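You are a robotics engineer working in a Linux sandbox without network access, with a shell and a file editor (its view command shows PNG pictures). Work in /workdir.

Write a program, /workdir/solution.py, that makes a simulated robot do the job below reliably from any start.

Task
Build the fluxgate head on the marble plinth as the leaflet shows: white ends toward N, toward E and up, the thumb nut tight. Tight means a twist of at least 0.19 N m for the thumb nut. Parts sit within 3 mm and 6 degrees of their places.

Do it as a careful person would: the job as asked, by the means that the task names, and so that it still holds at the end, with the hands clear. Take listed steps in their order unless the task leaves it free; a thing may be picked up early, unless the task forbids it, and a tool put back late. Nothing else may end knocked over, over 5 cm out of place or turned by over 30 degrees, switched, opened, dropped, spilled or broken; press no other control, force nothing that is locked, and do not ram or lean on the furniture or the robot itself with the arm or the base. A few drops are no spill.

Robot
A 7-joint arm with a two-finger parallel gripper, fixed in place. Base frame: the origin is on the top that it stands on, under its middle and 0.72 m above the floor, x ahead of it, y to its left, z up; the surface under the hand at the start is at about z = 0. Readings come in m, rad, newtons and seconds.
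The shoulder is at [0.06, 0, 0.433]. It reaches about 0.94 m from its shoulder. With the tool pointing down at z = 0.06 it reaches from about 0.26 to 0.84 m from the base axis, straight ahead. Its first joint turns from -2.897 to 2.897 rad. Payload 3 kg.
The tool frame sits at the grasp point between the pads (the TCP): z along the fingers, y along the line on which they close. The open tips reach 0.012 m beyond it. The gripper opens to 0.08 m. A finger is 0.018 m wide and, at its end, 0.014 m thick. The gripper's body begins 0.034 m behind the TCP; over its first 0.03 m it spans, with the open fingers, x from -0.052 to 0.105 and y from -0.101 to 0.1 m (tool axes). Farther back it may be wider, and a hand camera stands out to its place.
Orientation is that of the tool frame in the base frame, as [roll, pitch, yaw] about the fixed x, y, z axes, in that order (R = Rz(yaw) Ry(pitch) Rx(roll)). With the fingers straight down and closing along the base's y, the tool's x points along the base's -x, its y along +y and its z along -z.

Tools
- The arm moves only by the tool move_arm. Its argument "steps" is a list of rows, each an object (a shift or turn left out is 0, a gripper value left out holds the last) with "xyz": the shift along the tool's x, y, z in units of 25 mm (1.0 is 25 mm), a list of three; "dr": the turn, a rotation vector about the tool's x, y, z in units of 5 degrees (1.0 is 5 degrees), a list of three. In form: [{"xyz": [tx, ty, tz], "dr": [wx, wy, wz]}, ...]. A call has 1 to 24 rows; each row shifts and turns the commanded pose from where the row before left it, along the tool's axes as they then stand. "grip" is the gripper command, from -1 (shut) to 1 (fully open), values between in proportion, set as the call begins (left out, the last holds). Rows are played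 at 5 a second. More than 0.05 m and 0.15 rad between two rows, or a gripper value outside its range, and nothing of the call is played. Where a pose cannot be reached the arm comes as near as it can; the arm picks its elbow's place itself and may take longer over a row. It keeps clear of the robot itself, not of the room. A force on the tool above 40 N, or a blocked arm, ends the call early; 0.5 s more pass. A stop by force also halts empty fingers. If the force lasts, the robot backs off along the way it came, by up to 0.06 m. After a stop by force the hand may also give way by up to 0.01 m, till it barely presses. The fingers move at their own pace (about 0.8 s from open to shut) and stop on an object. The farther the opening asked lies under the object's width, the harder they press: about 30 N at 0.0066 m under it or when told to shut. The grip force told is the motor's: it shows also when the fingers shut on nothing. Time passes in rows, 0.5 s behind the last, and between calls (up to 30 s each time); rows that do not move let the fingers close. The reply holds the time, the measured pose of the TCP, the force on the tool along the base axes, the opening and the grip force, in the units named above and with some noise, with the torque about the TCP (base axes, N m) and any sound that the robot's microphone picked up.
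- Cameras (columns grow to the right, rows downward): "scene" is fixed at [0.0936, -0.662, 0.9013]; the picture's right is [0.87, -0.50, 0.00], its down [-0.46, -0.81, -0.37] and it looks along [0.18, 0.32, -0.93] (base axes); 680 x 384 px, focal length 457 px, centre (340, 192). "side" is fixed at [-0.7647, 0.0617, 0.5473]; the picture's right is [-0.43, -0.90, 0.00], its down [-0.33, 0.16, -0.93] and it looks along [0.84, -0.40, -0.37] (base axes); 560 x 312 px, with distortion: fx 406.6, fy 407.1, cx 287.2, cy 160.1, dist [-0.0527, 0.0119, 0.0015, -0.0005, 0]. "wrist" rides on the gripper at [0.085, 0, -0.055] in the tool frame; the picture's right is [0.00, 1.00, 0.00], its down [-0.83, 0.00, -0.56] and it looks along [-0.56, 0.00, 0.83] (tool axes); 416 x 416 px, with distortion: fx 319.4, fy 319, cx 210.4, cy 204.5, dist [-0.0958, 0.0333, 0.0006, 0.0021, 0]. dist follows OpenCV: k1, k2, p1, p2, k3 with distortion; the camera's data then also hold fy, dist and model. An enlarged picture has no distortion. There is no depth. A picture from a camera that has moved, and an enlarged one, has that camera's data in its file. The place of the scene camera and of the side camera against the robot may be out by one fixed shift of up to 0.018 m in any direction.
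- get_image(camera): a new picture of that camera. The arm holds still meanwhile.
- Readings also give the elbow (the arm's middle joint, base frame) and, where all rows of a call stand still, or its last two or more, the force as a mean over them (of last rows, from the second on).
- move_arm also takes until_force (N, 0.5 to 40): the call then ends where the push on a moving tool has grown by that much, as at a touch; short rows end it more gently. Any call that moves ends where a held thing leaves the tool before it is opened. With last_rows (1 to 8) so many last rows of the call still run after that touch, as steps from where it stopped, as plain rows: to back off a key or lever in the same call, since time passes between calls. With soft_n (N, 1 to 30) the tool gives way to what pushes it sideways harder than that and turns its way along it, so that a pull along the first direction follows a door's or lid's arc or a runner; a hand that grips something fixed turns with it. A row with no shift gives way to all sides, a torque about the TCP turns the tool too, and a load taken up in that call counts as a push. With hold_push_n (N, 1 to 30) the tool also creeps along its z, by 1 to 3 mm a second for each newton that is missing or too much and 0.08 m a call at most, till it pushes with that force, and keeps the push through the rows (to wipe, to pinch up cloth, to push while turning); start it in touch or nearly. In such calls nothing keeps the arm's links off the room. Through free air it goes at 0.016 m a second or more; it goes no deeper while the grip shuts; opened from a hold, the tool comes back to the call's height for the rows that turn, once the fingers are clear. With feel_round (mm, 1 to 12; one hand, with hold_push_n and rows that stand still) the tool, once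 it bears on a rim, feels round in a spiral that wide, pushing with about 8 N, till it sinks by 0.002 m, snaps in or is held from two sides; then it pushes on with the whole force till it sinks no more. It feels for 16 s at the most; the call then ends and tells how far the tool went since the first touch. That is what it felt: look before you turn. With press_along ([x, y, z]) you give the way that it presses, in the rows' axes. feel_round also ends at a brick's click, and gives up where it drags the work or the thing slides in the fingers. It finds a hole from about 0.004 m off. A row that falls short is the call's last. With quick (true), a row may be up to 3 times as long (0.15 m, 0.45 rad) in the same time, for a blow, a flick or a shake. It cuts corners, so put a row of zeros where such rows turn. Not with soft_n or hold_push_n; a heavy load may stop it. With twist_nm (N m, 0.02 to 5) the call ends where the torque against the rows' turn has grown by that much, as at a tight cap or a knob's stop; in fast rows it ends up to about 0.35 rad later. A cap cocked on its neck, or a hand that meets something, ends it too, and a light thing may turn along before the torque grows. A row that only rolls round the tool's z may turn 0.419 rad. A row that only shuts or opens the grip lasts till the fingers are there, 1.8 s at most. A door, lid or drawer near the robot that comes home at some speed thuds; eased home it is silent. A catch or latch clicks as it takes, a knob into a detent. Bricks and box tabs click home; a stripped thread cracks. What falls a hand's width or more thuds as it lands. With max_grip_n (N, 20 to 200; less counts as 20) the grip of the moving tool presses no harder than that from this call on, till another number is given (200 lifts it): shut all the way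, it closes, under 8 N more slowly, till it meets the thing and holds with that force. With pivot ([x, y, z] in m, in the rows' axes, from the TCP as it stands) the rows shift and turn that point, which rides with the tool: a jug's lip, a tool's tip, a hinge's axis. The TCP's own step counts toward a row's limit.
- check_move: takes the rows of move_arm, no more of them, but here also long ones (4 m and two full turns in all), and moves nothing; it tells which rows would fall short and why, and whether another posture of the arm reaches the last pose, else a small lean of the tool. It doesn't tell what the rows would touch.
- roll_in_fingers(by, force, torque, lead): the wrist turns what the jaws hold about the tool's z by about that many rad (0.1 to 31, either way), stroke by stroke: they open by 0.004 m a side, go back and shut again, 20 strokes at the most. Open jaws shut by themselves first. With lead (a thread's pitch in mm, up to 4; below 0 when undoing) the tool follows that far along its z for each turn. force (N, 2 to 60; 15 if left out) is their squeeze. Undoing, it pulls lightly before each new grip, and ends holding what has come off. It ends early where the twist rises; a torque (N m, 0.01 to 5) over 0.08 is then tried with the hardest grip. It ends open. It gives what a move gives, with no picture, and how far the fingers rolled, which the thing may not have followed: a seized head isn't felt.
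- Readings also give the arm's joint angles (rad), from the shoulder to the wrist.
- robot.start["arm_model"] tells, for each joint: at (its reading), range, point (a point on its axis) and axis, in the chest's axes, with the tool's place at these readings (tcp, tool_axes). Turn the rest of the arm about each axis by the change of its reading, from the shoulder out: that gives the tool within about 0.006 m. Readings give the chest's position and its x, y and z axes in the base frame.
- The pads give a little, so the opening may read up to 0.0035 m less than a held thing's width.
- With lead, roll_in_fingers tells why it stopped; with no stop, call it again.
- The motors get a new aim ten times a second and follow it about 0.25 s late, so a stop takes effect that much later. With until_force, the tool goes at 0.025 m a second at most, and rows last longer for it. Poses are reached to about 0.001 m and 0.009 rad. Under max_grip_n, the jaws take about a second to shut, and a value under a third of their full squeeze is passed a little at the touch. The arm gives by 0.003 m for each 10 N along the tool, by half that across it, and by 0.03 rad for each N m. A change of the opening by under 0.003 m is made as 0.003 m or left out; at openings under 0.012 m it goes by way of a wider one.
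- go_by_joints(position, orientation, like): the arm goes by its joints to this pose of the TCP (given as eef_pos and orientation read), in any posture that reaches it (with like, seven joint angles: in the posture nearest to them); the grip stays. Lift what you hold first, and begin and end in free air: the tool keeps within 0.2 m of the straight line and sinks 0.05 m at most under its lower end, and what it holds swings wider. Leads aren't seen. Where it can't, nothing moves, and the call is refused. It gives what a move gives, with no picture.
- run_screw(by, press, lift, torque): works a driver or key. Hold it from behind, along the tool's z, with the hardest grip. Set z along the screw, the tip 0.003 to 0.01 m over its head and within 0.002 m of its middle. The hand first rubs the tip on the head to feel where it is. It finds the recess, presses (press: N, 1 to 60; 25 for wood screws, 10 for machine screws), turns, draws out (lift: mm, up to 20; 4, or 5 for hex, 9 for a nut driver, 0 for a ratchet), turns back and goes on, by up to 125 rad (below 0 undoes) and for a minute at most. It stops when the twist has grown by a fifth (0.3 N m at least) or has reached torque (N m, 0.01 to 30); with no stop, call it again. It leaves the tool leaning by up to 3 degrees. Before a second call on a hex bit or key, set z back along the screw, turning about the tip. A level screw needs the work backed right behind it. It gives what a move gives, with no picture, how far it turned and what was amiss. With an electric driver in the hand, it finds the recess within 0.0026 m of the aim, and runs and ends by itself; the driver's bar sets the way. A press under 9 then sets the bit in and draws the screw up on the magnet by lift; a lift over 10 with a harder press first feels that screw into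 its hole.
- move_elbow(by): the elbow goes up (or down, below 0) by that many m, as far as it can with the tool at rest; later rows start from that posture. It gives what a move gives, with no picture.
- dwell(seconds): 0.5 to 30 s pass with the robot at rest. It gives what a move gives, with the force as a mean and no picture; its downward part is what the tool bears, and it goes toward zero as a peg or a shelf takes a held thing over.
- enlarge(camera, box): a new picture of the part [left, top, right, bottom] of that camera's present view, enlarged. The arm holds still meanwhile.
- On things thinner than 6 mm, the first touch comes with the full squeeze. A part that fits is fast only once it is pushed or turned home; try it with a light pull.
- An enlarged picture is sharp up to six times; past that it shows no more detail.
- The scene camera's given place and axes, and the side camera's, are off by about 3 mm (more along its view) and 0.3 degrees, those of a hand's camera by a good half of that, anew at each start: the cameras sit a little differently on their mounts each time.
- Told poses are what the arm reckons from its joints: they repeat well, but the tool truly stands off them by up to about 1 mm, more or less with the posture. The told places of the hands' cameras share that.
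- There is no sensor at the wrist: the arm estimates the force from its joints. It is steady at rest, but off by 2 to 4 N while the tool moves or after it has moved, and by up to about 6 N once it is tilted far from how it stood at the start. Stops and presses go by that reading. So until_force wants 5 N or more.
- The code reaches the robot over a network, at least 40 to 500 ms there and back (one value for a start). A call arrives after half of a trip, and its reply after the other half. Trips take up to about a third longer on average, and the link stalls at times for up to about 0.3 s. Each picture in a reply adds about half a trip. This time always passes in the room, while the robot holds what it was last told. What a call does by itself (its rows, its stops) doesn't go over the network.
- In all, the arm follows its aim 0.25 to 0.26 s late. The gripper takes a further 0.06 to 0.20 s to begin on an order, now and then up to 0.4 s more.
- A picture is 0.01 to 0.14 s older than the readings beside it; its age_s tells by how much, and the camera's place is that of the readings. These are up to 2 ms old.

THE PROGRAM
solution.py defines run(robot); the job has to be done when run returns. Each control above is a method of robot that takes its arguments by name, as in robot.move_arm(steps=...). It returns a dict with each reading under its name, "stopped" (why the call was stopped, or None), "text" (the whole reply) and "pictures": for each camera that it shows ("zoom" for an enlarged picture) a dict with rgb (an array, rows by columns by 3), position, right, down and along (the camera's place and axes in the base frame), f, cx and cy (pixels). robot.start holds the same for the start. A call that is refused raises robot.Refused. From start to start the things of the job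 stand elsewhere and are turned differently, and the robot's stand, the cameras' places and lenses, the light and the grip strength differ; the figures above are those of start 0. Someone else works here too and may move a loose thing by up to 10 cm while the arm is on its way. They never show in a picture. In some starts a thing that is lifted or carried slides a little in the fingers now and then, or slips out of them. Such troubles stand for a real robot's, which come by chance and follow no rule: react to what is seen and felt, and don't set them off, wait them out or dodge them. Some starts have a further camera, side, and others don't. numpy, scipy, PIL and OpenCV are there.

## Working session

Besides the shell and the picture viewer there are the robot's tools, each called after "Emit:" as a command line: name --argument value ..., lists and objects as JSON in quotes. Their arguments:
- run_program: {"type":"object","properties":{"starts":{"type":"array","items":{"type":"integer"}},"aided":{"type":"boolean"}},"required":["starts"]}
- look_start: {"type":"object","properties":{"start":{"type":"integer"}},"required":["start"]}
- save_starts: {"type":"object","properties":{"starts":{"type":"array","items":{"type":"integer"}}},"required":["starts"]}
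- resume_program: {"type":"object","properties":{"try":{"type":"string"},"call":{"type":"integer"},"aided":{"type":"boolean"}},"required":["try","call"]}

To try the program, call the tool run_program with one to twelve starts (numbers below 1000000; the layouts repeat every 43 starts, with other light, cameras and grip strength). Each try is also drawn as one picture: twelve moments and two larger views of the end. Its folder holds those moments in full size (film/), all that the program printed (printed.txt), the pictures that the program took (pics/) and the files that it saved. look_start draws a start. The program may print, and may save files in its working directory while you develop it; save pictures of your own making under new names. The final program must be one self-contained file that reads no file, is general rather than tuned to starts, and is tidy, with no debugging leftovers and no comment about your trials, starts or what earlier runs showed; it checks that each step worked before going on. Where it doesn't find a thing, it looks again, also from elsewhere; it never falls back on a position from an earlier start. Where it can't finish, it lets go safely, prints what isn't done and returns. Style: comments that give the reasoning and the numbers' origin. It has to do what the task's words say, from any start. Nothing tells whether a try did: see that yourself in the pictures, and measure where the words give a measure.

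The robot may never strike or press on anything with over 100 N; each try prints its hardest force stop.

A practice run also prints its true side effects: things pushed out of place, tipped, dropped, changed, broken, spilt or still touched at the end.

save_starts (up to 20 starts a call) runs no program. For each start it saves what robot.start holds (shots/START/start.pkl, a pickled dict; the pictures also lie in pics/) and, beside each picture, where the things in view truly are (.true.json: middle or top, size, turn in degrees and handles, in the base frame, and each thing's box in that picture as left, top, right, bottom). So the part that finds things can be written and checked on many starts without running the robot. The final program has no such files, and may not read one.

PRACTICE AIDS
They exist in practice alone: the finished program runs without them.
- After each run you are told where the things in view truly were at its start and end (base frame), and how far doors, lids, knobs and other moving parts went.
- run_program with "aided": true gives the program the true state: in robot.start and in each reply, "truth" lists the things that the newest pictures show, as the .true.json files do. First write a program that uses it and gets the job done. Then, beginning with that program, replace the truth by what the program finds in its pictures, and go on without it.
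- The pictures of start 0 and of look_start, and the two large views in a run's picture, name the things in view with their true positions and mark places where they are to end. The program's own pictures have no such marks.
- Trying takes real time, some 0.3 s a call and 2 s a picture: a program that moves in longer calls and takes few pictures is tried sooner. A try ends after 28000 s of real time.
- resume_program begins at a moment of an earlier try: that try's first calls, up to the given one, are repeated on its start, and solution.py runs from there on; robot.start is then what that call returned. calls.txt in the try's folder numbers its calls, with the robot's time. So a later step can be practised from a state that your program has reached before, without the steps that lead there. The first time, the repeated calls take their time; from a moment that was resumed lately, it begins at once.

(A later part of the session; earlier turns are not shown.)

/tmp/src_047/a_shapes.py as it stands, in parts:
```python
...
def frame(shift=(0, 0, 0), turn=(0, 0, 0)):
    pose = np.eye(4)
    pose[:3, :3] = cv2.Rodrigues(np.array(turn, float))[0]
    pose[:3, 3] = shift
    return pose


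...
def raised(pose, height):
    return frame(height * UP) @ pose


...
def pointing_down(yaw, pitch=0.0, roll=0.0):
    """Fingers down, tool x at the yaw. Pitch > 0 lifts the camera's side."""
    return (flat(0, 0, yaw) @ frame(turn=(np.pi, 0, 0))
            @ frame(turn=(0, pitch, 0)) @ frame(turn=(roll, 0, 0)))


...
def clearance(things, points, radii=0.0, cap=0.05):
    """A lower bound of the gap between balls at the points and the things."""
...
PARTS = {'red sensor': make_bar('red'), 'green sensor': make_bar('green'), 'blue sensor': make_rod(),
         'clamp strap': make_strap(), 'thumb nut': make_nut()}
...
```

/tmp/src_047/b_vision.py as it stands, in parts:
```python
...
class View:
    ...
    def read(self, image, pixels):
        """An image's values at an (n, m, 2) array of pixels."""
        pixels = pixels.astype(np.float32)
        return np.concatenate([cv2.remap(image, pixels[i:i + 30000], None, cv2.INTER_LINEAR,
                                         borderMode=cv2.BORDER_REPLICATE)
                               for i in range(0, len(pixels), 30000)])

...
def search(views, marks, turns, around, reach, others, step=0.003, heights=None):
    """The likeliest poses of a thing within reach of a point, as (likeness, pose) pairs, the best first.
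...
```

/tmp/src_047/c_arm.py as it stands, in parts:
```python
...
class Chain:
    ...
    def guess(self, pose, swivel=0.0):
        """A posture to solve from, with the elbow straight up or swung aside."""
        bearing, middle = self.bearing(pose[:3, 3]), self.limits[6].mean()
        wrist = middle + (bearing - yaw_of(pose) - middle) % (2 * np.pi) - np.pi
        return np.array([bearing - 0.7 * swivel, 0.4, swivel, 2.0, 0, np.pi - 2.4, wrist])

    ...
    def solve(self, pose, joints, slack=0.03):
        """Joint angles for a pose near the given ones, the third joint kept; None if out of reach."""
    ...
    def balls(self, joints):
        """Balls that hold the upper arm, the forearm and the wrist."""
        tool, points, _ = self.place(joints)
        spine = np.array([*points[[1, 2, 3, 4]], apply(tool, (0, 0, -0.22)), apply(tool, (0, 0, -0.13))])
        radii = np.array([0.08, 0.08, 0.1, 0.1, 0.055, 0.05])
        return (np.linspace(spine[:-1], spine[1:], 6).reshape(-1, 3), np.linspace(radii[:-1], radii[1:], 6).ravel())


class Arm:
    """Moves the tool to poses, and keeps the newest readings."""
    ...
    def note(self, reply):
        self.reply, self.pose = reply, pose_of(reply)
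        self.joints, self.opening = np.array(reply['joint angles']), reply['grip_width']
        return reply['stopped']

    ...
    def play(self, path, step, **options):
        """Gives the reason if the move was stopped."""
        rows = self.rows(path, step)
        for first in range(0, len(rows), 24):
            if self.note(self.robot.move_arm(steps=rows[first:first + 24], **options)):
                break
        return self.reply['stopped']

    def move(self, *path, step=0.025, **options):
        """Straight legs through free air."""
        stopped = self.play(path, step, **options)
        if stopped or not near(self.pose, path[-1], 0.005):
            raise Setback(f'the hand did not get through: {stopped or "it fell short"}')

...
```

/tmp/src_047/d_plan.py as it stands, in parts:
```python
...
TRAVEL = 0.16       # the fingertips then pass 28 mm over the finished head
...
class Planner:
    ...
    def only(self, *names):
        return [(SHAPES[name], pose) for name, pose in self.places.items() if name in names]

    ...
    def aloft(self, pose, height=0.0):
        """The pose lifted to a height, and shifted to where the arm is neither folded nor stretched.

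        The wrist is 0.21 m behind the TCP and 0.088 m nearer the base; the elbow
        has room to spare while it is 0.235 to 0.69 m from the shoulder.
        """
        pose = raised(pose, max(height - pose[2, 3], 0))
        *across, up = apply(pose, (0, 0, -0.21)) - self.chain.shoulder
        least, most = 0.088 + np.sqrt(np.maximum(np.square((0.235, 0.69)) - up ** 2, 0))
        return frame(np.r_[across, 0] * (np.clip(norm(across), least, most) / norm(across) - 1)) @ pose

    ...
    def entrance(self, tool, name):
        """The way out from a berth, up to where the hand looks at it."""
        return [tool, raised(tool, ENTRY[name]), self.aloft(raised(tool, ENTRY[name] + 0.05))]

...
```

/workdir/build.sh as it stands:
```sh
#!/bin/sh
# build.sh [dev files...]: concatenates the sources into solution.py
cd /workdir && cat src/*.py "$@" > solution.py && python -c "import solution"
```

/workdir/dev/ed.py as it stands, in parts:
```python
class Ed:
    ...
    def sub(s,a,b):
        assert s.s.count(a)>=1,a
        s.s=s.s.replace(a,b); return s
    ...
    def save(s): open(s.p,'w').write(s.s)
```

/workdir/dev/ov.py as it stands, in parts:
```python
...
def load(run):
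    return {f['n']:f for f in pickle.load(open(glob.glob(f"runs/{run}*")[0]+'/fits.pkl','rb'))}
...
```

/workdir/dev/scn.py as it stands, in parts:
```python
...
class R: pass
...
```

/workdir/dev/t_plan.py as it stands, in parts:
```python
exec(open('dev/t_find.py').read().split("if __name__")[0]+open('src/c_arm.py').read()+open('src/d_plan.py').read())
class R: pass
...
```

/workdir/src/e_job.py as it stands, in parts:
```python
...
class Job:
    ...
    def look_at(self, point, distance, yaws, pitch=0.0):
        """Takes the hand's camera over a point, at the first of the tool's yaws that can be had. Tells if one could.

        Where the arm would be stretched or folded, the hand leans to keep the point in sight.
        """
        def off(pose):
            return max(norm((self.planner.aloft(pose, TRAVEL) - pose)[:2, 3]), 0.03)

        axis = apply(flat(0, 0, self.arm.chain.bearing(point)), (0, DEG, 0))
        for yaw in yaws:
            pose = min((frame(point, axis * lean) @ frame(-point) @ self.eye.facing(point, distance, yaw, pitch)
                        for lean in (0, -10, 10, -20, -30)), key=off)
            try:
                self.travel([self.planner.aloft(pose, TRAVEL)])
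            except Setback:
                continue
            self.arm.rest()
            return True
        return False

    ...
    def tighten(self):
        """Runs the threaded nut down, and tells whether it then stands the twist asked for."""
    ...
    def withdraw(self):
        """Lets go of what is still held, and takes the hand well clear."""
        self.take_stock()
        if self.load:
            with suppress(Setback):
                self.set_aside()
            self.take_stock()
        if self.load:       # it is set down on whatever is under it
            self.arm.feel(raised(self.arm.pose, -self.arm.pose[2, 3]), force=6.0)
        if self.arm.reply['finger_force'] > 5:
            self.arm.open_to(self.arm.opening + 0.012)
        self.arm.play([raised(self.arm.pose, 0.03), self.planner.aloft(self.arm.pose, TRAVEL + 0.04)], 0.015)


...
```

```bash
cd /workdir && python dev/mkresume.py "047:146:^roll by" && grep -n "def clearance" -A14 src/a_shapes.py && ./build.sh dev/hooks.py dev/resume.py dev/x_elbow.py
```

```text
047_start146 call 309 ['red sensor', 'green sensor', 'blue sensor', 'clamp strap', 'thumb nut']
202:def clearance(things, points, radii=0.0, cap=0.05):
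203-    """A lower bound of the gap between balls at the points and the things."""
204-    radii = np.broadcast_to(radii, len(points))
205-    gap = cap
206-    for shape, pose in things:
207-        local = apply(inv(pose), points)
208-        close = norm(local - shape.middle, axis=1) - radii < shape.radius + gap
209-        local, sizes = local[close], radii[close]
210-        for solid in shape.solids if len(local) else ():
211-            close = norm(local - solid.middle, axis=1) - sizes < solid.radius + gap
212-            if close.any():
213-                outside = (local[close] @ solid.planes[:, :3].T + solid.planes[:, 3]).max(1)
214-                gap = min(gap, (outside - sizes[close]).min())
215-    return gap
216-cat: dev/x_elbow.py: No such file or directory
```

```bash
cd /workdir && cat > dev/x_elbow.py <<'EOF'

_note = Arm.note
def _nt(self, reply):
    r = _note(self, reply)
    if _job[0] is not None and hasattr(_job[0], 'planner'):
        print(f"Once t={reply['t']} q={self.joints.round(2).tolist()} ez {reply['elbow'][2]:.3f} wall {clearance(_job[0].planner.only('wall','leaflet'), *self.chain.balls(self.joints), cap=1):.3f}")
    return r
Arm.note = _nt
def _b(self):
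    self.seated[:] = list(PARTS)[:4]
    print('Once', self.arm.chain.limits.round(2).tolist()); print('Once', self.tighten())
    self.arm.move(*self.planner.entrance(self.arm.pose, 'thumb nut')[1:], step=0.012)
    for k in range(3):
        r = self.robot.move_elbow(by=0.2); self.arm.note(r); print('Once', r['stopped'], r['eef_pos'])
Job.build = _b
EOF
./build.sh dev/hooks.py dev/resume.py dev/x_elbow.py
```

```text
(no output)
```

Emit:
resume_program --try "047_start146" --call 309

```text
start 146: the program ran to its end; ended at 833 s after 35 calls; force stops 0; side effects: none; picture: runs/049_start146/film.png
truly, at the start (base frame, m): marble plinth middle [0.244, -0.273, 0.05], turned -77.0 degrees; fluxgate sensor middle [0.016, -0.248, 0.008], turned 78.0 degrees; fluxgate sensor middle [0.131, -0.372, 0.008], turned -38.0 degrees; fluxgate sensor middle [0.363, -0.412, 0.043], turned -34.0 degrees; clamp strap middle [0.437, -0.339, 0.019], turned 43.0 degrees; thumb nut middle [0.3, -0.46, 0.007], turned 125.0 degrees; sensor block middle [0.363, -0.412, 0.01], turned -34.0 degrees; strap rest middle [0.435, -0.341, 0.007], turned 43.0 degrees
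truly, at the end (base frame, m): marble plinth middle [0.244, -0.272, 0.05], turned -77.0 degrees; fluxgate sensor middle [0.244, -0.272, 0.052], turned 13.0 degrees; fluxgate sensor middle [0.244, -0.272, 0.069], turned -77.0 degrees; fluxgate sensor middle [0.284, -0.298, 0.082], turned -22.0 degrees; clamp strap middle [0.246, -0.273, 0.082], turned -33.0 degrees; thumb nut middle [0.203, -0.246, 0.093], turned 16.0 degrees; sensor block middle [0.363, -0.412, 0.01], turned -34.0 degrees; strap rest middle [0.435, -0.341, 0.007], turned 43.0 degrees; leaflet middle [0.48, -0.105, 0.133], turned -38.0 degrees
 0.36, 2.92, 0.75, -0.19, 1.21] ez 0.698 wall 0.147
Once t=770.2 q=[-1.17, 0.38, 0.32, 2.92, 0.79, -0.18, 1.02] ez 0.698 wall 0.143
Once t=771.8 q=[-1.17, 0.38, 0.32, 2.92, 0.79, -0.18, 1.02] ez 0.698 wall 0.143
Once t=772.7 q=[-1.2, 0.37, 0.34, 2.92, 0.78, -0.18, 1.02] ez 0.699 wall 0.146
Once t=775.8 q=[-1.23, 0.38, 0.37, 2.92, 0.79, -0.18, 1.05] ez 0.698 wall 0.147
Once t=777.5 q=[-1.22, 0.38, 0.36, 2.91, 0.8, -0.18, 1.05] ez 0.698 wall 0.147
Once t=780.6 q=[-1.24, 0.38, 0.38, 2.92, 0.81, -0.19, 1.08] ez 0.698 wall 0.146
Once t=782.8 q=[-1.25, 0.38, 0.38, 2.92, 0.81, -0.19, 1.08] ez 0.698 wall 0.145
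Once t=785.9 q=[-1.25, 0.38, 0.39, 2.91, 0.84, -0.18, 1.11] ez 0.698 wall 0.145
Once t=787.6 q=[-1.23, 0.38, 0.38, 2.91, 0.84, -0.18, 1.12] ez 0.699 wall 0.145
Once t=790.7 q=[-1.21, 0.38, 0.36, 2.9, 0.87, -0.17, 1.14] ez 0.699 wall 0.144
Once t=792.8 q=[-1.21, 0.38, 0.36, 2.9, 0.87, -0.17, 1.14] ez 0.699 wall 0.144
Once t=795.9 q=[-1.21, 0.38, 0.37, 2.9, 0.9, -0.17, 1.18] ez 0.698 wall 0.144
Once t=798.5 q=[-1.21, 0.38, 0.37, 2.9, 0.9, -0.17, 1.18] ez 0.698 wall 0.143
Once t=801.6 q=[-1.22, 0.38, 0.38, 2.9, 0.92, -0.17, 1.21] ez 0.698 wall 0.143
Once t=804.1 q=[-1.22, 0.38, 0.38, 2.9, 0.92, -0.17, 1.21] ez 0.698 wall 0.142
Once t=807.0 q=[-1.22, 0.38, 0.39, 2.89, 0.95, -0.17, 1.24] ez 0.697 wall 0.142
Once t=808.7 q=[-1.21, 0.38, 0.38, 2.89, 0.95, -0.17, 1.24] ez 0.698 wall 0.142
Once t=811.8 q=[-1.23, 0.39, 0.4, 2.88, 0.97, -0.17, 1.26] ez 0.697 wall 0.141
Once t=813.5 q=[-1.23, 0.39, 0.4, 2.88, 0.98, -0.18, 1.27] ez 0.696 wall 0.140
Once t=816.4 q=[-1.25, 0.39, 0.42, 2.88, 0.99, -0.18, 1.29] ez 0.696 wall 0.140
Once t=818.5 q=[-1.25, 0.39, 0.42, 2.88, 0.99, -0.18, 1.29] ez 0.696 wall 0.140
Once t=821.6 q=[-1.24, 0.39, 0.42, 2.88, 1.02, -0.18, 1.32] ez 0.696 wall 0.139
Once t=823.3 q=[-1.24, 0.39, 0.42, 2.88, 1.02, -0.18, 1.33] ez 0.696 wall 0.140
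Once True
Once t=825.6 q=[-0.3, 0.04, -0.69, 2.97, 0.18, 0.14, 2.03] ez 0.746 wall 0.188
Once t=826.6 q=[-0.3, 0.04, -0.69, 2.97, 0.19, 0.14, 2.02] ez 0.746 wall 0.188
Once None [0.218, -0.2735, 0.1705]
Once t=827.7 q=[-0.3, 0.04, -0.69, 2.97, 0.19, 0.14, 2.02] ez 0.746 wall 0.188
Once None [0.218, -0.2735, 0.1705]
Once t=828.7 q=[-0.3, 0.04, -0.69, 2.97, 0.19, 0.14, 2.02] ez 0.746 wall 0.188
Once None [0.218, -0.2735, 0.1705]
Once t=830.0 q=[-0.3, 0.04, -0.69, 2.97, 0.19, 0.14, 2.02] ez 0.746 wall 0.188
Once t=833.2 q=[0.82, 0.67, -1.55, 2.86, 1.25, 0.71, 1.32] ez 0.680 wall 0.006
Not done: thumb nut.
real 912s
```

```bash
cd /workdir && head -14 runs/049_start146/printed.txt; grep -n "^WALL\|^STAND\|^TABLE\|^LEAFLET" -B2 -A3 src/a_shapes.py; cat dev/scn.py | head -40
```

```text
Once t=590.0 q=[-1.11, 0.33, 0.21, 2.95, 0.55, -0.14, 0.86] ez 0.706 wall 1.000
Once [[-2.86, 2.86], [-1.73, 1.73], [-2.86, 2.86], [0.1, 3.04], [-2.86, 2.86], [-0.58, 3.12], [-3.65, 2.08]]
Once t=641.4 q=[-1.05, 0.36, 0.25, 2.89, 0.95, -0.13, 0.98] ez 0.701 wall 0.141
Once t=642.9 q=[-1.05, 0.36, 0.25, 2.89, 0.95, -0.13, 0.98] ez 0.701 wall 0.141
Once t=644.0 q=[-1.24, 0.39, 0.39, 2.89, 0.92, -0.18, 0.97] ez 0.697 wall 0.143
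Once t=695.6 q=[-1.22, 0.39, 0.39, 2.89, 0.92, -0.19, 1.43] ez 0.695 wall 0.140
Once t=697.0 q=[-1.22, 0.39, 0.39, 2.89, 0.92, -0.19, 1.43] ez 0.695 wall 0.140
Once t=698.5 q=[-1.23, 0.38, 0.36, 2.92, 0.75, -0.19, 1.21] ez 0.698 wall 0.147
Once t=770.2 q=[-1.17, 0.38, 0.32, 2.92, 0.79, -0.18, 1.02] ez 0.698 wall 0.143
Once t=771.8 q=[-1.17, 0.38, 0.32, 2.92, 0.79, -0.18, 1.02] ez 0.698 wall 0.143
Once t=772.7 q=[-1.2, 0.37, 0.34, 2.92, 0.78, -0.18, 1.02] ez 0.699 wall 0.146
Once t=775.8 q=[-1.23, 0.38, 0.37, 2.92, 0.79, -0.18, 1.05] ez 0.698 wall 0.147
Once t=777.5 q=[-1.22, 0.38, 0.36, 2.91, 0.8, -0.18, 1.05] ez 0.698 wall 0.147
Once t=780.6 q=[-1.24, 0.38, 0.38, 2.92, 0.81, -0.19, 1.08] ez 0.698 wall 0.146
328-
329-
330:LEAFLET = make_leaflet()
331-# The wall runs along the table's back, no nearer than the leaflet's foot.
332:WALL = Shape([(box((-1500, 1500), (115, 400), (0, 1500)), 'table')])
333-# The arm's plate, its foot and first link, and the post behind them.
334:STAND = Shape([(box((-190, 152), (-152, 152), (68, 102)), 'robot'), (lathe((115, 0), (115, 68)), 'robot'),
335-               (lathe((105, 102), (75, 240), x=50), 'robot'), (lathe((75, 240), (85, 450), x=60), 'robot'),
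336-               (lathe((40, 102), (40, 1000), x=-160, y=110), 'robot')])
337:TABLE = Shape([(box((-2000, 2000), (-2000, 2000), (-300, 0)), 'table')])
338-
339-# Where each part belongs, in the plinth's frame.
340-SEATS = {'red sensor': flat(0, 0, 90 * DEG, 0.0522), 'green sensor': flat(0, 0, 0, 0.0692),
"""recorded trouble scenes: scene(start) -> arm, places, planner, name"""
import sys,pickle,glob,time,re; sys.path[:0]=['dev','.']
exec(''.join(open(f).read() for f in sorted(glob.glob('src/*.py'))))
class R: pass
def scene(s, run='021'):
    r=R(); r.start=pickle.load(open(f'shots/{s}/start.pkl','rb')); arm=Arm(r)
    F={f['n']:f for f in pickle.load(open(f'runs/{run}_start{s}/fits.pkl','rb'))}
    L=open(f'runs/{run}_start{s}/trace.txt').read().split('\n')
    k=next(i for i,l in enumerate(L) if 'cannot get at' in l or 'no place to lay' in l)
    m=[l for l in L[:k] if l.startswith('match') and 'None' not in l][-1]
    pos=np.array(eval(re.search(r'\[.*?\]',m)[0]))/1e3
    n=max(int(re.search(r'#(\d+)',l)[1]) for l in L[:k] if 'fit#' in l)
    f=next(F[i] for i in range(n,0,-1) if norm(F[i]['result'][0][:3,3]-pos)<2e-4)
    pl={'table':SAME,**{a:b for a,b in f['others']}}; pl['wall']=pl['leaflet']; pl[f['name']]=f['result'][0]
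    t=[l for l in L[:k] if re.search(r't=[\d.]+ \[',l)][-1]; m=re.search(r't=[\d.]+ (\[.*?\]) yaw ([-\d.]+)',t)
    arm.pose=frame(np.array(eval(m[1]))/1e3)@pointing_down(float(m[2])*DEG); arm.joints=arm.chain.solve(arm.pose,arm.chain.guess(arm.pose),-1)
    return arm,pl,Planner(arm,pl),f['name']
if __name__=='__main__':
    for s in (44,49,51,54,61):
        arm,pl,P,n=scene(s); I=inv(pl['leaflet'])
        print(s,n,list(pl)); T=I@pl[n]; print('  part in leaflet',(T[:3,3]*1e3).round(),'x',T[:3,0].round(2),'z',T[:3,2].round(2),'gap',{k:round(clearance(P.only(k),apply(pl[n],PARTS[n].skin))*1e3) for k in pl if k!=n})
```

```bash
cd /workdir && ls dev && cat > /tmp/q4.py <<'EOF'
exec(open('dev/scn.py').read().split("def scene")[0])
r=R(); r.start=pickle.load(open('shots/146/start.pkl','rb')); arm=Arm(r); c=arm.chain
for d in (.22,.235,.25,.26,.27,.28,.29,.3):
    for z in (.08,.2):
        up=z+.21-c.shoulder[2]; rad=.088+np.sqrt(d*d-up*up)
        pose=frame((c.shoulder[0]+rad,0,z))@pointing_down(np.pi)
        q=c.solve(pose,c.guess(pose),-1); print(d,z,round(rad,3),q.round(2))
EOF
python /tmp/q4.py; ls shots | wc -l; python - <<'EOF'
import json,glob,numpy as np
rows=[]
for s in range(43):
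    try: T=json.load(open(f'/workdir/shots/{s}/pics/000_scene.true.json'))
    except Exception as e: print(s,'none'); continue
    T=T if isinstance(T,list) else T.get('things',T)
    rr=[(t['name'][:8],round(float(np.hypot(t['middle'][0]-.06,t['middle'][1])),2)) for t in T if 'middle' in t and t['name'] not in ('leaflet',)]
    m=min(rr,key=lambda x:x[1]); pl=[x for x in rr if x[0].startswith('marble')]
    print(s,m,pl, end=' | ')
EOF
```

```text
base.py
chk.py
drops.py
ed.py
exp_head.py
hooks.py
leaf.py
leaf_med.npy
meas.py
meas2.py
meas3.py
mkresume.py
ov.py
pl.pkl
refit.py
resume.py
resume021.py
scn.py
slips.py
t_dense.py
t_find.py
t_flip.py
t_gap.py
t_hand.py
t_leaf.py
t_leaf2.py
t_look.py
t_lying.py
t_plan.py
t_scn.py
t_spot.py
t_wall.py
t_why.py
vis0.py
x_elbow.py
x_leaf.py
x_twist.py
0.22 0.08 0.255 [-0.    0.47  0.    3.01 -0.   -0.34 -0.  ]
0.22 0.2 0.307 [-0.   -0.13  0.    3.01  0.    0.26 -0.  ]
0.235 0.08 0.275 [-0.    0.46  0.    2.96 -0.   -0.28 -0.  ]
0.235 0.2 0.322 [-0.   -0.09  0.    2.97  0.    0.27 -0.  ]
0.25 0.08 0.293 [-0.    0.46  0.    2.92 -0.   -0.23 -0.  ]
0.25 0.2 0.337 [-0.   -0.06  0.    2.92  0.    0.28 -0.  ]
0.26 0.08 0.305 [-0.    0.46  0.    2.89 -0.   -0.2  -0.  ]
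0.26 0.2 0.347 [-0.   -0.04  0.    2.89  0.    0.29 -0.  ]
0.27 0.08 0.317 [-0.    0.46  0.    2.86 -0.   -0.17  0.  ]
0.27 0.2 0.357 [-0.   -0.01  0.    2.86  0.    0.3  -0.  ]
0.28 0.08 0.329 [-0.    0.46  0.    2.82 -0.   -0.15  0.  ]
0.28 0.2 0.367 [-0.    0.01  0.    2.83  0.    0.31 -0.  ]
0.29 0.08 0.34 [-0.    0.47  0.    2.79 -0.   -0.12  0.  ]
0.29 0.2 0.377 [-0.    0.03  0.    2.8   0.    0.32 -0.  ]
0.3 0.08 0.352 [-0.    0.47  0.    2.76 -0.   -0.09  0.  ]
0.3 0.2 0.387 [-0.    0.05  0.    2.77  0.    0.32 -0.  ]
28Traceback (most recent call last):
  File "<stdin>", line 8, in <module>
ValueError: min() iterable argument is empty
```

```bash
cd /workdir && python - <<'EOF'
import sys; sys.path.insert(0,'dev')
from ed import Ed
Ed('src/d_plan.py').sub('''        The wrist is 0.21 m behind the TCP and 0.088 m nearer the base; the elbow
        has room to spare while it is 0.235 to 0.69 m from the shoulder.
''','''        The wrist is 0.21 m behind the TCP and 0.088 m nearer the base; the elbow has room to
        spare while it is 0.235 to 0.69 m from the shoulder. On high it gets 0.2 rad of room,
        for the robot would ease a folded elbow by swinging it aside, maybe toward the wall.
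''').sub("np.square((0.235, 0.69))","np.square((0.28 if height else 0.235, 0.69))").save()
Ed('src/e_job.py').sub("for lean in (0, -10, 10, -20, -30))","for lean in (0, -10, 10, -20, 20, -30))").sub('''        self.arm.play([raised(self.arm.pose, 0.03), self.planner.aloft(self.arm.pose, TRAVEL + 0.04)], 0.015)
''','''        out = raised(self.arm.pose, np.clip(TRAVEL - self.arm.pose[2, 3], 0, 0.03))
        self.arm.play([out, self.planner.aloft(out, TRAVEL + 0.04)], 0.015)
''').save()
EOF
grep -n "def stations" -A14 src/a_shapes.py; head -c 600 shots/146/pics/000_scene.true.json; ls shots | tr '\n' ' '
cat >> dev/hooks.py <<'EOF'
_note0 = Arm.note; _worst = [1, None]
def _nt0(self, reply):
    r = _note0(self, reply); j = _job[0]
    if j is not None and 'wall' in j.places:
        g = clearance(j.planner.only('wall'), *[a[:18] for a in self.chain.balls(self.joints)], cap=1)
        g = clearance(j.planner.only('wall'), np.array([reply['elbow']]), 0.1, cap=1)
        print(f'      q {self.joints.round(2).tolist()} elbowgap {g:.3f}')
        if g < _worst[0]: _worst[:] = g, (reply['t'], self.joints.round(2).tolist())
    return r
Arm.note = _nt0
_run1 = run
def run(robot):
    _run1(robot); print(f'elbow gap {_worst[0]:.3f} at {_worst[1]}')
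EOF
./build.sh dev/hooks.py; awk 'length>120' src/*.py
```

```text
89:def stations(path, step, turn=0.1):
90-    """Poses along straight legs through the path, no more than a step and a turn apart."""
91-    poses = []
92-    for start, end in zip(path, path[1:]):
93-        change = inv(start) @ end
94-        count = int(max(norm(change[:3, 3]) / step, norm(turn_of(change)) / turn)) + 1
95-        poses += [start @ frame(change[:3, 3] * k / count, turn_of(change) * k / count)
96-                  for k in range(1, count + 1)]
97-    return poses
98-
99-
100-def pointing_down(yaw, pitch=0.0, roll=0.0):
101-    """Fingers down, tool x at the yaw. Pitch > 0 lifts the camera's side."""
102-    return (flat(0, 0, yaw) @ frame(turn=(np.pi, 0, 0))
103-            @ frame(turn=(0, pitch, 0)) @ frame(turn=(roll, 0, 0)))
{"time_s": 0.0, "things": [{"name": "marble plinth", "centre": [0.244, -0.273, 0.05], "size": [0.156, 0.156, 0.099], "yaw": -77.0, "tilt": 0, "foot_top_z": [0.0, 0.099], "box": [328, 155, 414, 232]}, {"name": "fluxgate sensor", "centre": [0.016, -0.248, 0.008], "size": [0.096, 0.016, 0.016], "yaw": 78.0, "tilt": 0, "foot_top_z": [0.0, 0.016], "box": [354, 100, 371, 108]}, {"name": "fluxgate sensor", "centre": [0.131, -0.372, 0.008], "size": [0.096, 0.016, 0.016], "yaw": -38.0, "tilt": 0, "foot_top_z": [0.0, 0.016], "box": [311, 164, 322, 179]}, {"name": "fluxgate sensor", "centre": [0.363, -0.0 1 10 11 12 13 14 146 15 16 17 18 19 2 3 4 44 49 5 51 54 6 61 7 8 89 9 90 
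```

```bash
cd /workdir && python - <<'EOF'
import glob,re,numpy as np
res={}
for f in glob.glob('runs/*/trace.txt'):
    s=int(re.search(r'start(\d+)',f)[1]); L=open(f).read()
    ms=re.findall(r'^choose (\w+ \w+) cost [\d.]+ \[(.*?)\]',L,re.M)
    first={}
    for n,p in ms: first.setdefault(n,np.array(eval(p))/1e3)
    pl=re.findall(r'fit#\d+ plinth share [\d.]+ \[(.*?)\]',L)
    if len(first)==5 and pl:
        p=np.array(eval(pl[-1]))/1e3
        res[s%43]=(round(min(np.hypot(v[0]-.06,v[1]) for v in first.values()),2), round(np.hypot(p[0]-.06,p[1]),2))
print(sorted([(float(v[0]),float(v[1]),k) for k,v in res.items()]))
EOF
```

```text
[(0.17, 0.38, 10), (0.21, 0.39, 2), (0.22, 0.35, 9), (0.22, 0.4, 21), (0.22, 0.41, 6), (0.22, 0.47, 7), (0.23, 0.47, 27), (0.23, 0.48, 0), (0.23, 0.48, 18), (0.24, 0.4, 30), (0.25, 0.33, 17), (0.25, 0.38, 8), (0.25, 0.44, 24), (0.28, 0.48, 28), (0.3, 0.53, 3), (0.31, 0.42, 22), (0.31, 0.47, 16), (0.31, 0.51, 12), (0.31, 0.53, 20), (0.33, 0.47, 13), (0.33, 0.49, 14), (0.37, 0.48, 23), (0.37, 0.5, 25), (0.38, 0.4, 15), (0.38, 0.62, 26), (0.39, 0.46, 31), (0.42, 0.4, 19), (0.44, 0.63, 5), (0.45, 0.59, 1)]
```

Emit:
run_program --starts '[182,174,181,193,178,189,202,180]'

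```text
start 182: the program ran to its end; ended at 553 s after 246 calls; force stops 0; side effects: none; picture: runs/050_start182/film.png
truly, at the start (base frame, m): marble plinth middle [0.29, -0.297, 0.05], turned -46.0 degrees; fluxgate sensor middle [0.201, -0.098, 0.008], turned -162.0 degrees; fluxgate sensor middle [0.141, -0.254, 0.008], turned -123.0 degrees; fluxgate sensor middle [0.459, -0.299, 0.043], turned -16.0 degrees; clamp strap middle [0.572, -0.33, 0.019], turned 46.0 degrees; thumb nut middle [0.407, -0.395, 0.007], turned 94.0 degrees; leaflet middle [0.452, -0.04, 0.133], turned -33.0 degrees; sensor block middle [0.459, -0.299, 0.01], turned -16.0 degrees; strap rest middle [0.571, -0.331, 0.007], turned 46.0 degrees
truly, at the end (base frame, m): marble plinth middle [0.29, -0.296, 0.05], turned -46.0 degrees; fluxgate sensor middle [0.29, -0.296, 0.052], turned 44.0 degrees; fluxgate sensor middle [0.29, -0.296, 0.069], turned -46.0 degrees; fluxgate sensor middle [0.337, -0.297, 0.082], turned -13.0 degrees; clamp strap middle [0.291, -0.297, 0.082], turned -1.0 degrees; thumb nut middle [0.242, -0.295, 0.093], turned 64.0 degrees; sensor block middle [0.459, -0.299, 0.01], turned -16.0 degrees; leaflet middle [0.452, -0.04, 0.133], turned -33.0 degrees; strap rest middle [0.571, -0.331, 0.007], turned 46.0 degrees
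set_aside ===   real 139s
The head is built and the thumb nut is tight.
real 861s
elbow gap 0.171 at (444.1, [-0.28, 0.48, -0.45, 2.66, 1.33, 0.2, 1.46])

start 174: the program ran to its end; ended at 619 s after 270 calls; force stops 0; side effects: none; picture: runs/050_start174/film.png
truly, at the start (base frame, m): marble plinth middle [0.215, -0.353, 0.05], turned -123.0 degrees; fluxgate sensor middle [0.034, -0.207, 0.008], turned -33.0 degrees; fluxgate sensor middle [0.116, -0.442, 0.008], turned 153.0 degrees; fluxgate sensor middle [0.374, -0.436, 0.043], turned -36.0 degrees; clamp strap middle [0.464, -0.459, 0.019], turned 29.0 degrees; thumb nut middle [0.4, -0.316, 0.007], turned -133.0 degrees; sensor block middle [0.374, -0.436, 0.01], turned -36.0 degrees
truly, at the end (base frame, m): marble plinth middle [0.215, -0.352, 0.05], turned -123.0 degrees; fluxgate sensor middle [0.216, -0.353, 0.052], turned -33.0 degrees; fluxgate sensor middle [0.216, -0.352, 0.069], turned -123.0 degrees; fluxgate sensor middle [0.225, -0.399, 0.082], turned -57.0 degrees; clamp strap middle [0.216, -0.355, 0.082], turned -78.0 degrees; thumb nut middle [0.205, -0.305, 0.093], turned -158.0 degrees; leaflet middle [0.376, -0.114, 0.133], turned -44.0 degrees; sensor block middle [0.374, -0.436, 0.01], turned -36.0 degrees; strap rest middle [0.462, -0.46, 0.007], turned 29.0 degrees
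set_aside ===   real 117s
Once more: the thumb nut has moved.
examine === thumb nut True real 458s
The head is built and the thumb nut is tight.
real 956s
elbow gap 0.123 at (605.3, [-0.43, 0.45, -0.4, 2.68, 1.35, 0.18, 1.1])

start 181: the program ran to its end; ended at 932 s after 407 calls; force stops 0; side effects: none; picture: runs/050_start181/film.png
truly, at the start (base frame, m): marble plinth middle [0.27, -0.275, 0.05], turned -123.0 degrees; fluxgate sensor middle [0.131, -0.178, 0.008], turned -36.0 degrees; fluxgate sensor middle [0.011, -0.238, 0.008], turned -125.0 degrees; fluxgate sensor middle [0.461, -0.321, 0.043], turned -39.0 degrees; clamp strap middle [0.374, -0.491, 0.019], turned 44.0 degrees; thumb nut middle [0.248, -0.11, 0.007], turned 87.0 degrees; strap rest middle [0.372, -0.492, 0.007], turned 44.0 degrees; sensor block middle [0.461, -0.321, 0.01], turned -39.0 degrees
truly, at the end (base frame, m): marble plinth middle [0.27, -0.275, 0.05], turned -123.0 degrees; fluxgate sensor middle [0.269, -0.274, 0.052], turned -33.0 degrees; fluxgate sensor middle [0.27, -0.275, 0.069], turned -123.0 degrees; fluxgate sensor middle [0.28, -0.322, 0.082], turned -58.0 degrees; clamp strap middle [0.27, -0.277, 0.082], turned -78.0 degrees; thumb nut middle [0.259, -0.228, 0.093], turned -75.0 degrees; sensor block middle [0.461, -0.321, 0.01], turned -39.0 degrees; leaflet middle [0.477, -0.106, 0.133], turned -41.0 degrees; strap rest middle [0.372, -0.492, 0.007], turned 44.0 degrees
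set_aside ===   real 144s
Once more: the hand did not get through: stopped in row 6: the held thing left the tool; the commanded pose is now the m
examine === green sensor True real 304s
Once more: the green sensor did not go in.
Once more: the green sensor did not go in.
Once more: the green sensor did not go in.
set_aside ===   real 535s
examine === clamp strap True real 704s
set_aside ===   real 854s
The head is built and the thumb nut is tight.
real 1365s
elbow gap 0.174 at (607.1, [-0.44, 0.13, 0.01, 2.8, -0.61, 0.35, -0.62])

start 193: the program ran to its end; ended at 473 s after 223 calls; force stops 0; side effects: none; picture: runs/050_start193/film.png
truly, at the start (base frame, m): marble plinth middle [0.447, 0.107, 0.05], turned -127.0 degrees; fluxgate sensor middle [0.48, -0.051, 0.008], turned -180.0 degrees; fluxgate sensor middle [0.268, -0.063, 0.008], turned 0.0 degrees; fluxgate sensor middle [0.638, 0.08, 0.043], turned 43.0 degrees; clamp strap middle [0.708, 0.226, 0.019], turned 115.0 degrees; thumb nut middle [0.609, -0.031, 0.007], turned -167.0 degrees; sensor block middle [0.638, 0.08, 0.01], turned 43.0 degrees; strap rest middle [0.709, 0.224, 0.007], turned 115.0 degrees; leaflet middle [0.359, 0.365, 0.133], turned 12.0 degrees
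truly, at the end (base frame, m): marble plinth middle [0.447, 0.107, 0.05], turned -126.0 degrees; fluxgate sensor middle [0.447, 0.108, 0.052], turned -36.0 degrees; fluxgate sensor middle [0.447, 0.107, 0.069], turned -127.0 degrees; fluxgate sensor middle [0.454, 0.06, 0.082], turned 52.0 degrees; clamp strap middle [0.447, 0.105, 0.082], turned -82.0 degrees; thumb nut middle [0.44, 0.155, 0.093], turned -152.0 degrees; leaflet middle [0.359, 0.365, 0.133], turned 12.0 degrees; sensor block middle [0.638, 0.08, 0.01], turned 43.0 degrees; strap rest middle [0.709, 0.224, 0.007], turned 115.0 degrees
The head is built and the thumb nut is tight.
real 726s
elbow gap 0.196 at (416.9, [0.91, 0.5, -0.34, 2.54, 0.95, 0.2, 2.0])

start 178: the program ran to its end; ended at 479 s after 218 calls; force stops 0; side effects: none; picture: runs/050_start178/film.png
truly, at the start (base frame, m): marble plinth middle [0.467, -0.044, 0.05], turned 1.0 degrees; fluxgate sensor middle [0.33, -0.184, 0.008], turned 151.0 degrees; fluxgate sensor middle [0.275, -0.03, 0.008], turned 43.0 degrees; fluxgate sensor middle [0.603, 0.097, 0.043], turned 7.0 degrees; clamp strap middle [0.659, -0.16, 0.019], turned 67.0 degrees; thumb nut middle [0.586, 0.029, 0.007], turned -36.0 degrees; leaflet middle [0.485, 0.246, 0.133], turned -1.0 degrees; sensor block middle [0.603, 0.097, 0.01], turned 7.0 degrees
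truly, at the end (base frame, m): marble plinth middle [0.467, -0.044, 0.05], turned 1.0 degrees; fluxgate sensor middle [0.467, -0.044, 0.052], turned 91.0 degrees; fluxgate sensor middle [0.467, -0.044, 0.069], turned 1.0 degrees; fluxgate sensor middle [0.501, -0.009, 0.082], turned -8.0 degrees; clamp strap middle [0.469, -0.042, 0.082], turned 46.0 degrees; thumb nut middle [0.434, -0.079, 0.093], turned -62.0 degrees; strap rest middle [0.658, -0.162, 0.007], turned 67.0 degrees; sensor block middle [0.603, 0.097, 0.01], turned 7.0 degrees; leaflet middle [0.485, 0.246, 0.133], turned -1.0 degrees
The head is built and the thumb nut is tight.
real 774s
elbow gap 0.220 at (319.6, [0.4, 0.46, -0.39, 2.61, 1.06, 0.19, 1.2])

start 189: the program ran to its end; ended at 722 s after 388 calls; force stops 0; side effects: none; picture: runs/050_start189/film.png
truly, at the start (base frame, m): marble plinth middle [0.244, -0.273, 0.05], turned -77.0 degrees; fluxgate sensor middle [0.016, -0.248, 0.008], turned 78.0 degrees; fluxgate sensor middle [0.131, -0.372, 0.008], turned -38.0 degrees; fluxgate sensor middle [0.363, -0.412, 0.043], turned -34.0 degrees; clamp strap middle [0.437, -0.339, 0.019], turned 43.0 degrees; thumb nut middle [0.3, -0.46, 0.007], turned 125.0 degrees; sensor block middle [0.363, -0.412, 0.01], turned -34.0 degrees; strap rest middle [0.435, -0.341, 0.007], turned 43.0 degrees
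truly, at the end (base frame, m): marble plinth middle [0.244, -0.273, 0.05], turned -77.0 degrees; fluxgate sensor middle [0.244, -0.273, 0.052], turned 13.0 degrees; fluxgate sensor middle [0.244, -0.274, 0.069], turned -77.0 degrees; fluxgate sensor middle [0.207, -0.437, 0.038], turned -55.0 degrees; clamp strap middle [0.437, -0.339, 0.019], turned 43.0 degrees; thumb nut middle [0.3, -0.46, 0.007], turned 125.0 degrees; leaflet middle [0.48, -0.105, 0.133], turned -38.0 degrees; strap rest middle [0.435, -0.341, 0.007], turned 43.0 degrees; sensor block middle [0.363, -0.412, 0.01], turned -34.0 degrees
Once more: the hand did not get through: stopped in row 3: the held thing left the tool; the commanded pose is now the m
examine === red sensor True real 100s
Once more: the arm did not get there: the held thing left the tool; the commanded pose is now the measured one.
examine === green sensor True real 250s
Once more: the blue sensor does not sit square in the fingers.
set_aside ===   real 374s
examine === blue sensor False real 413s
examine === blue sensor False real 448s
examine === blue sensor False real 474s
examine === blue sensor False real 505s
examine === blue sensor False real 583s
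examine === blue sensor False real 611s
examine === blue sensor False real 632s
examine === blue sensor False real 659s
examine === blue sensor False real 728s
examine === blue sensor False real 760s
examine === blue sensor False real 782s
examine === blue sensor False real 811s
Stopped: the blue sensor is nowhere to be seen.
Not done: blue sensor, clamp strap, thumb nut.
real 857s
elbow gap 0.165 at (703.4, [-1.4, -0.42, -0.01, 2.81, 0.34, 0.93, 1.46])

start 202: the program ran to its end; ended at 504 s after 227 calls; force stops 0; side effects: none; picture: runs/050_start202/film.png
truly, at the start (base frame, m): marble plinth middle [0.244, -0.361, 0.05], turned 129.0 degrees; fluxgate sensor middle [0.127, -0.23, 0.008], turned 50.0 degrees; fluxgate sensor middle [0.152, -0.535, 0.008], turned 58.0 degrees; fluxgate sensor middle [0.376, -0.508, 0.043], turned -37.0 degrees; clamp strap middle [0.431, -0.579, 0.019], turned 58.0 degrees; thumb nut middle [0.218, -0.638, 0.007], turned 18.0 degrees; leaflet middle [0.465, -0.262, 0.133], turned -52.0 degrees; sensor block middle [0.376, -0.508, 0.01], turned -37.0 degrees; strap rest middle [0.43, -0.581, 0.007], turned 58.0 degrees
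truly, at the end (base frame, m): marble plinth middle [0.244, -0.361, 0.05], turned 129.0 degrees; fluxgate sensor middle [0.244, -0.361, 0.052], turned -141.0 degrees; fluxgate sensor middle [0.244, -0.361, 0.069], turned 129.0 degrees; fluxgate sensor middle [0.196, -0.356, 0.082], turned -41.0 degrees; clamp strap middle [0.242, -0.36, 0.082], turned 174.0 degrees; thumb nut middle [0.292, -0.365, 0.093], turned 31.0 degrees; leaflet middle [0.465, -0.262, 0.133], turned -52.0 degrees; sensor block middle [0.376, -0.508, 0.01], turned -37.0 degrees; strap rest middle [0.43, -0.581, 0.007], turned 58.0 degrees
The head is built and the thumb nut is tight.
real 809s
elbow gap 0.113 at (382.3, [-0.5, 0.52, -0.35, 2.49, 0.8, 0.23, 0.38])

start 180: the program ran to its end; ended at 491 s after 225 calls; force stops 0; side effects: none; picture: runs/050_start180/film.png
truly, at the start (base frame, m): marble plinth middle [0.204, 0.352, 0.05], turned -81.0 degrees; fluxgate sensor middle [0.336, 0.156, 0.008], turned -10.0 degrees; fluxgate sensor middle [0.287, 0.107, 0.008], turned -22.0 degrees; fluxgate sensor middle [0.296, 0.499, 0.043], turned 89.0 degrees; clamp strap middle [0.36, 0.565, 0.019], turned 163.0 degrees; thumb nut middle [0.251, 0.577, 0.007], turned 90.0 degrees; leaflet middle [-0.012, 0.536, 0.133], turned 68.0 degrees; sensor block middle [0.296, 0.499, 0.01], turned 89.0 degrees
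truly, at the end (base frame, m): marble plinth middle [0.203, 0.352, 0.05], turned -80.0 degrees; fluxgate sensor middle [0.204, 0.351, 0.052], turned 9.0 degrees; fluxgate sensor middle [0.204, 0.351, 0.069], turned -80.0 degrees; fluxgate sensor middle [0.243, 0.324, 0.082], turned 88.0 degrees; clamp strap middle [0.205, 0.35, 0.082], turned -36.0 degrees; thumb nut middle [0.164, 0.38, 0.093], turned 103.0 degrees; leaflet middle [-0.012, 0.536, 0.133], turned 68.0 degrees; sensor block middle [0.296, 0.499, 0.01], turned 89.0 degrees; strap rest middle [0.362, 0.564, 0.007], turned 163.0 degrees
The head is built and the thumb nut is tight.
real 748s
elbow gap 0.231 at (485.6, [1.53, 0.43, -0.1, 2.65, 0.54, 0.08, 1.48])
```

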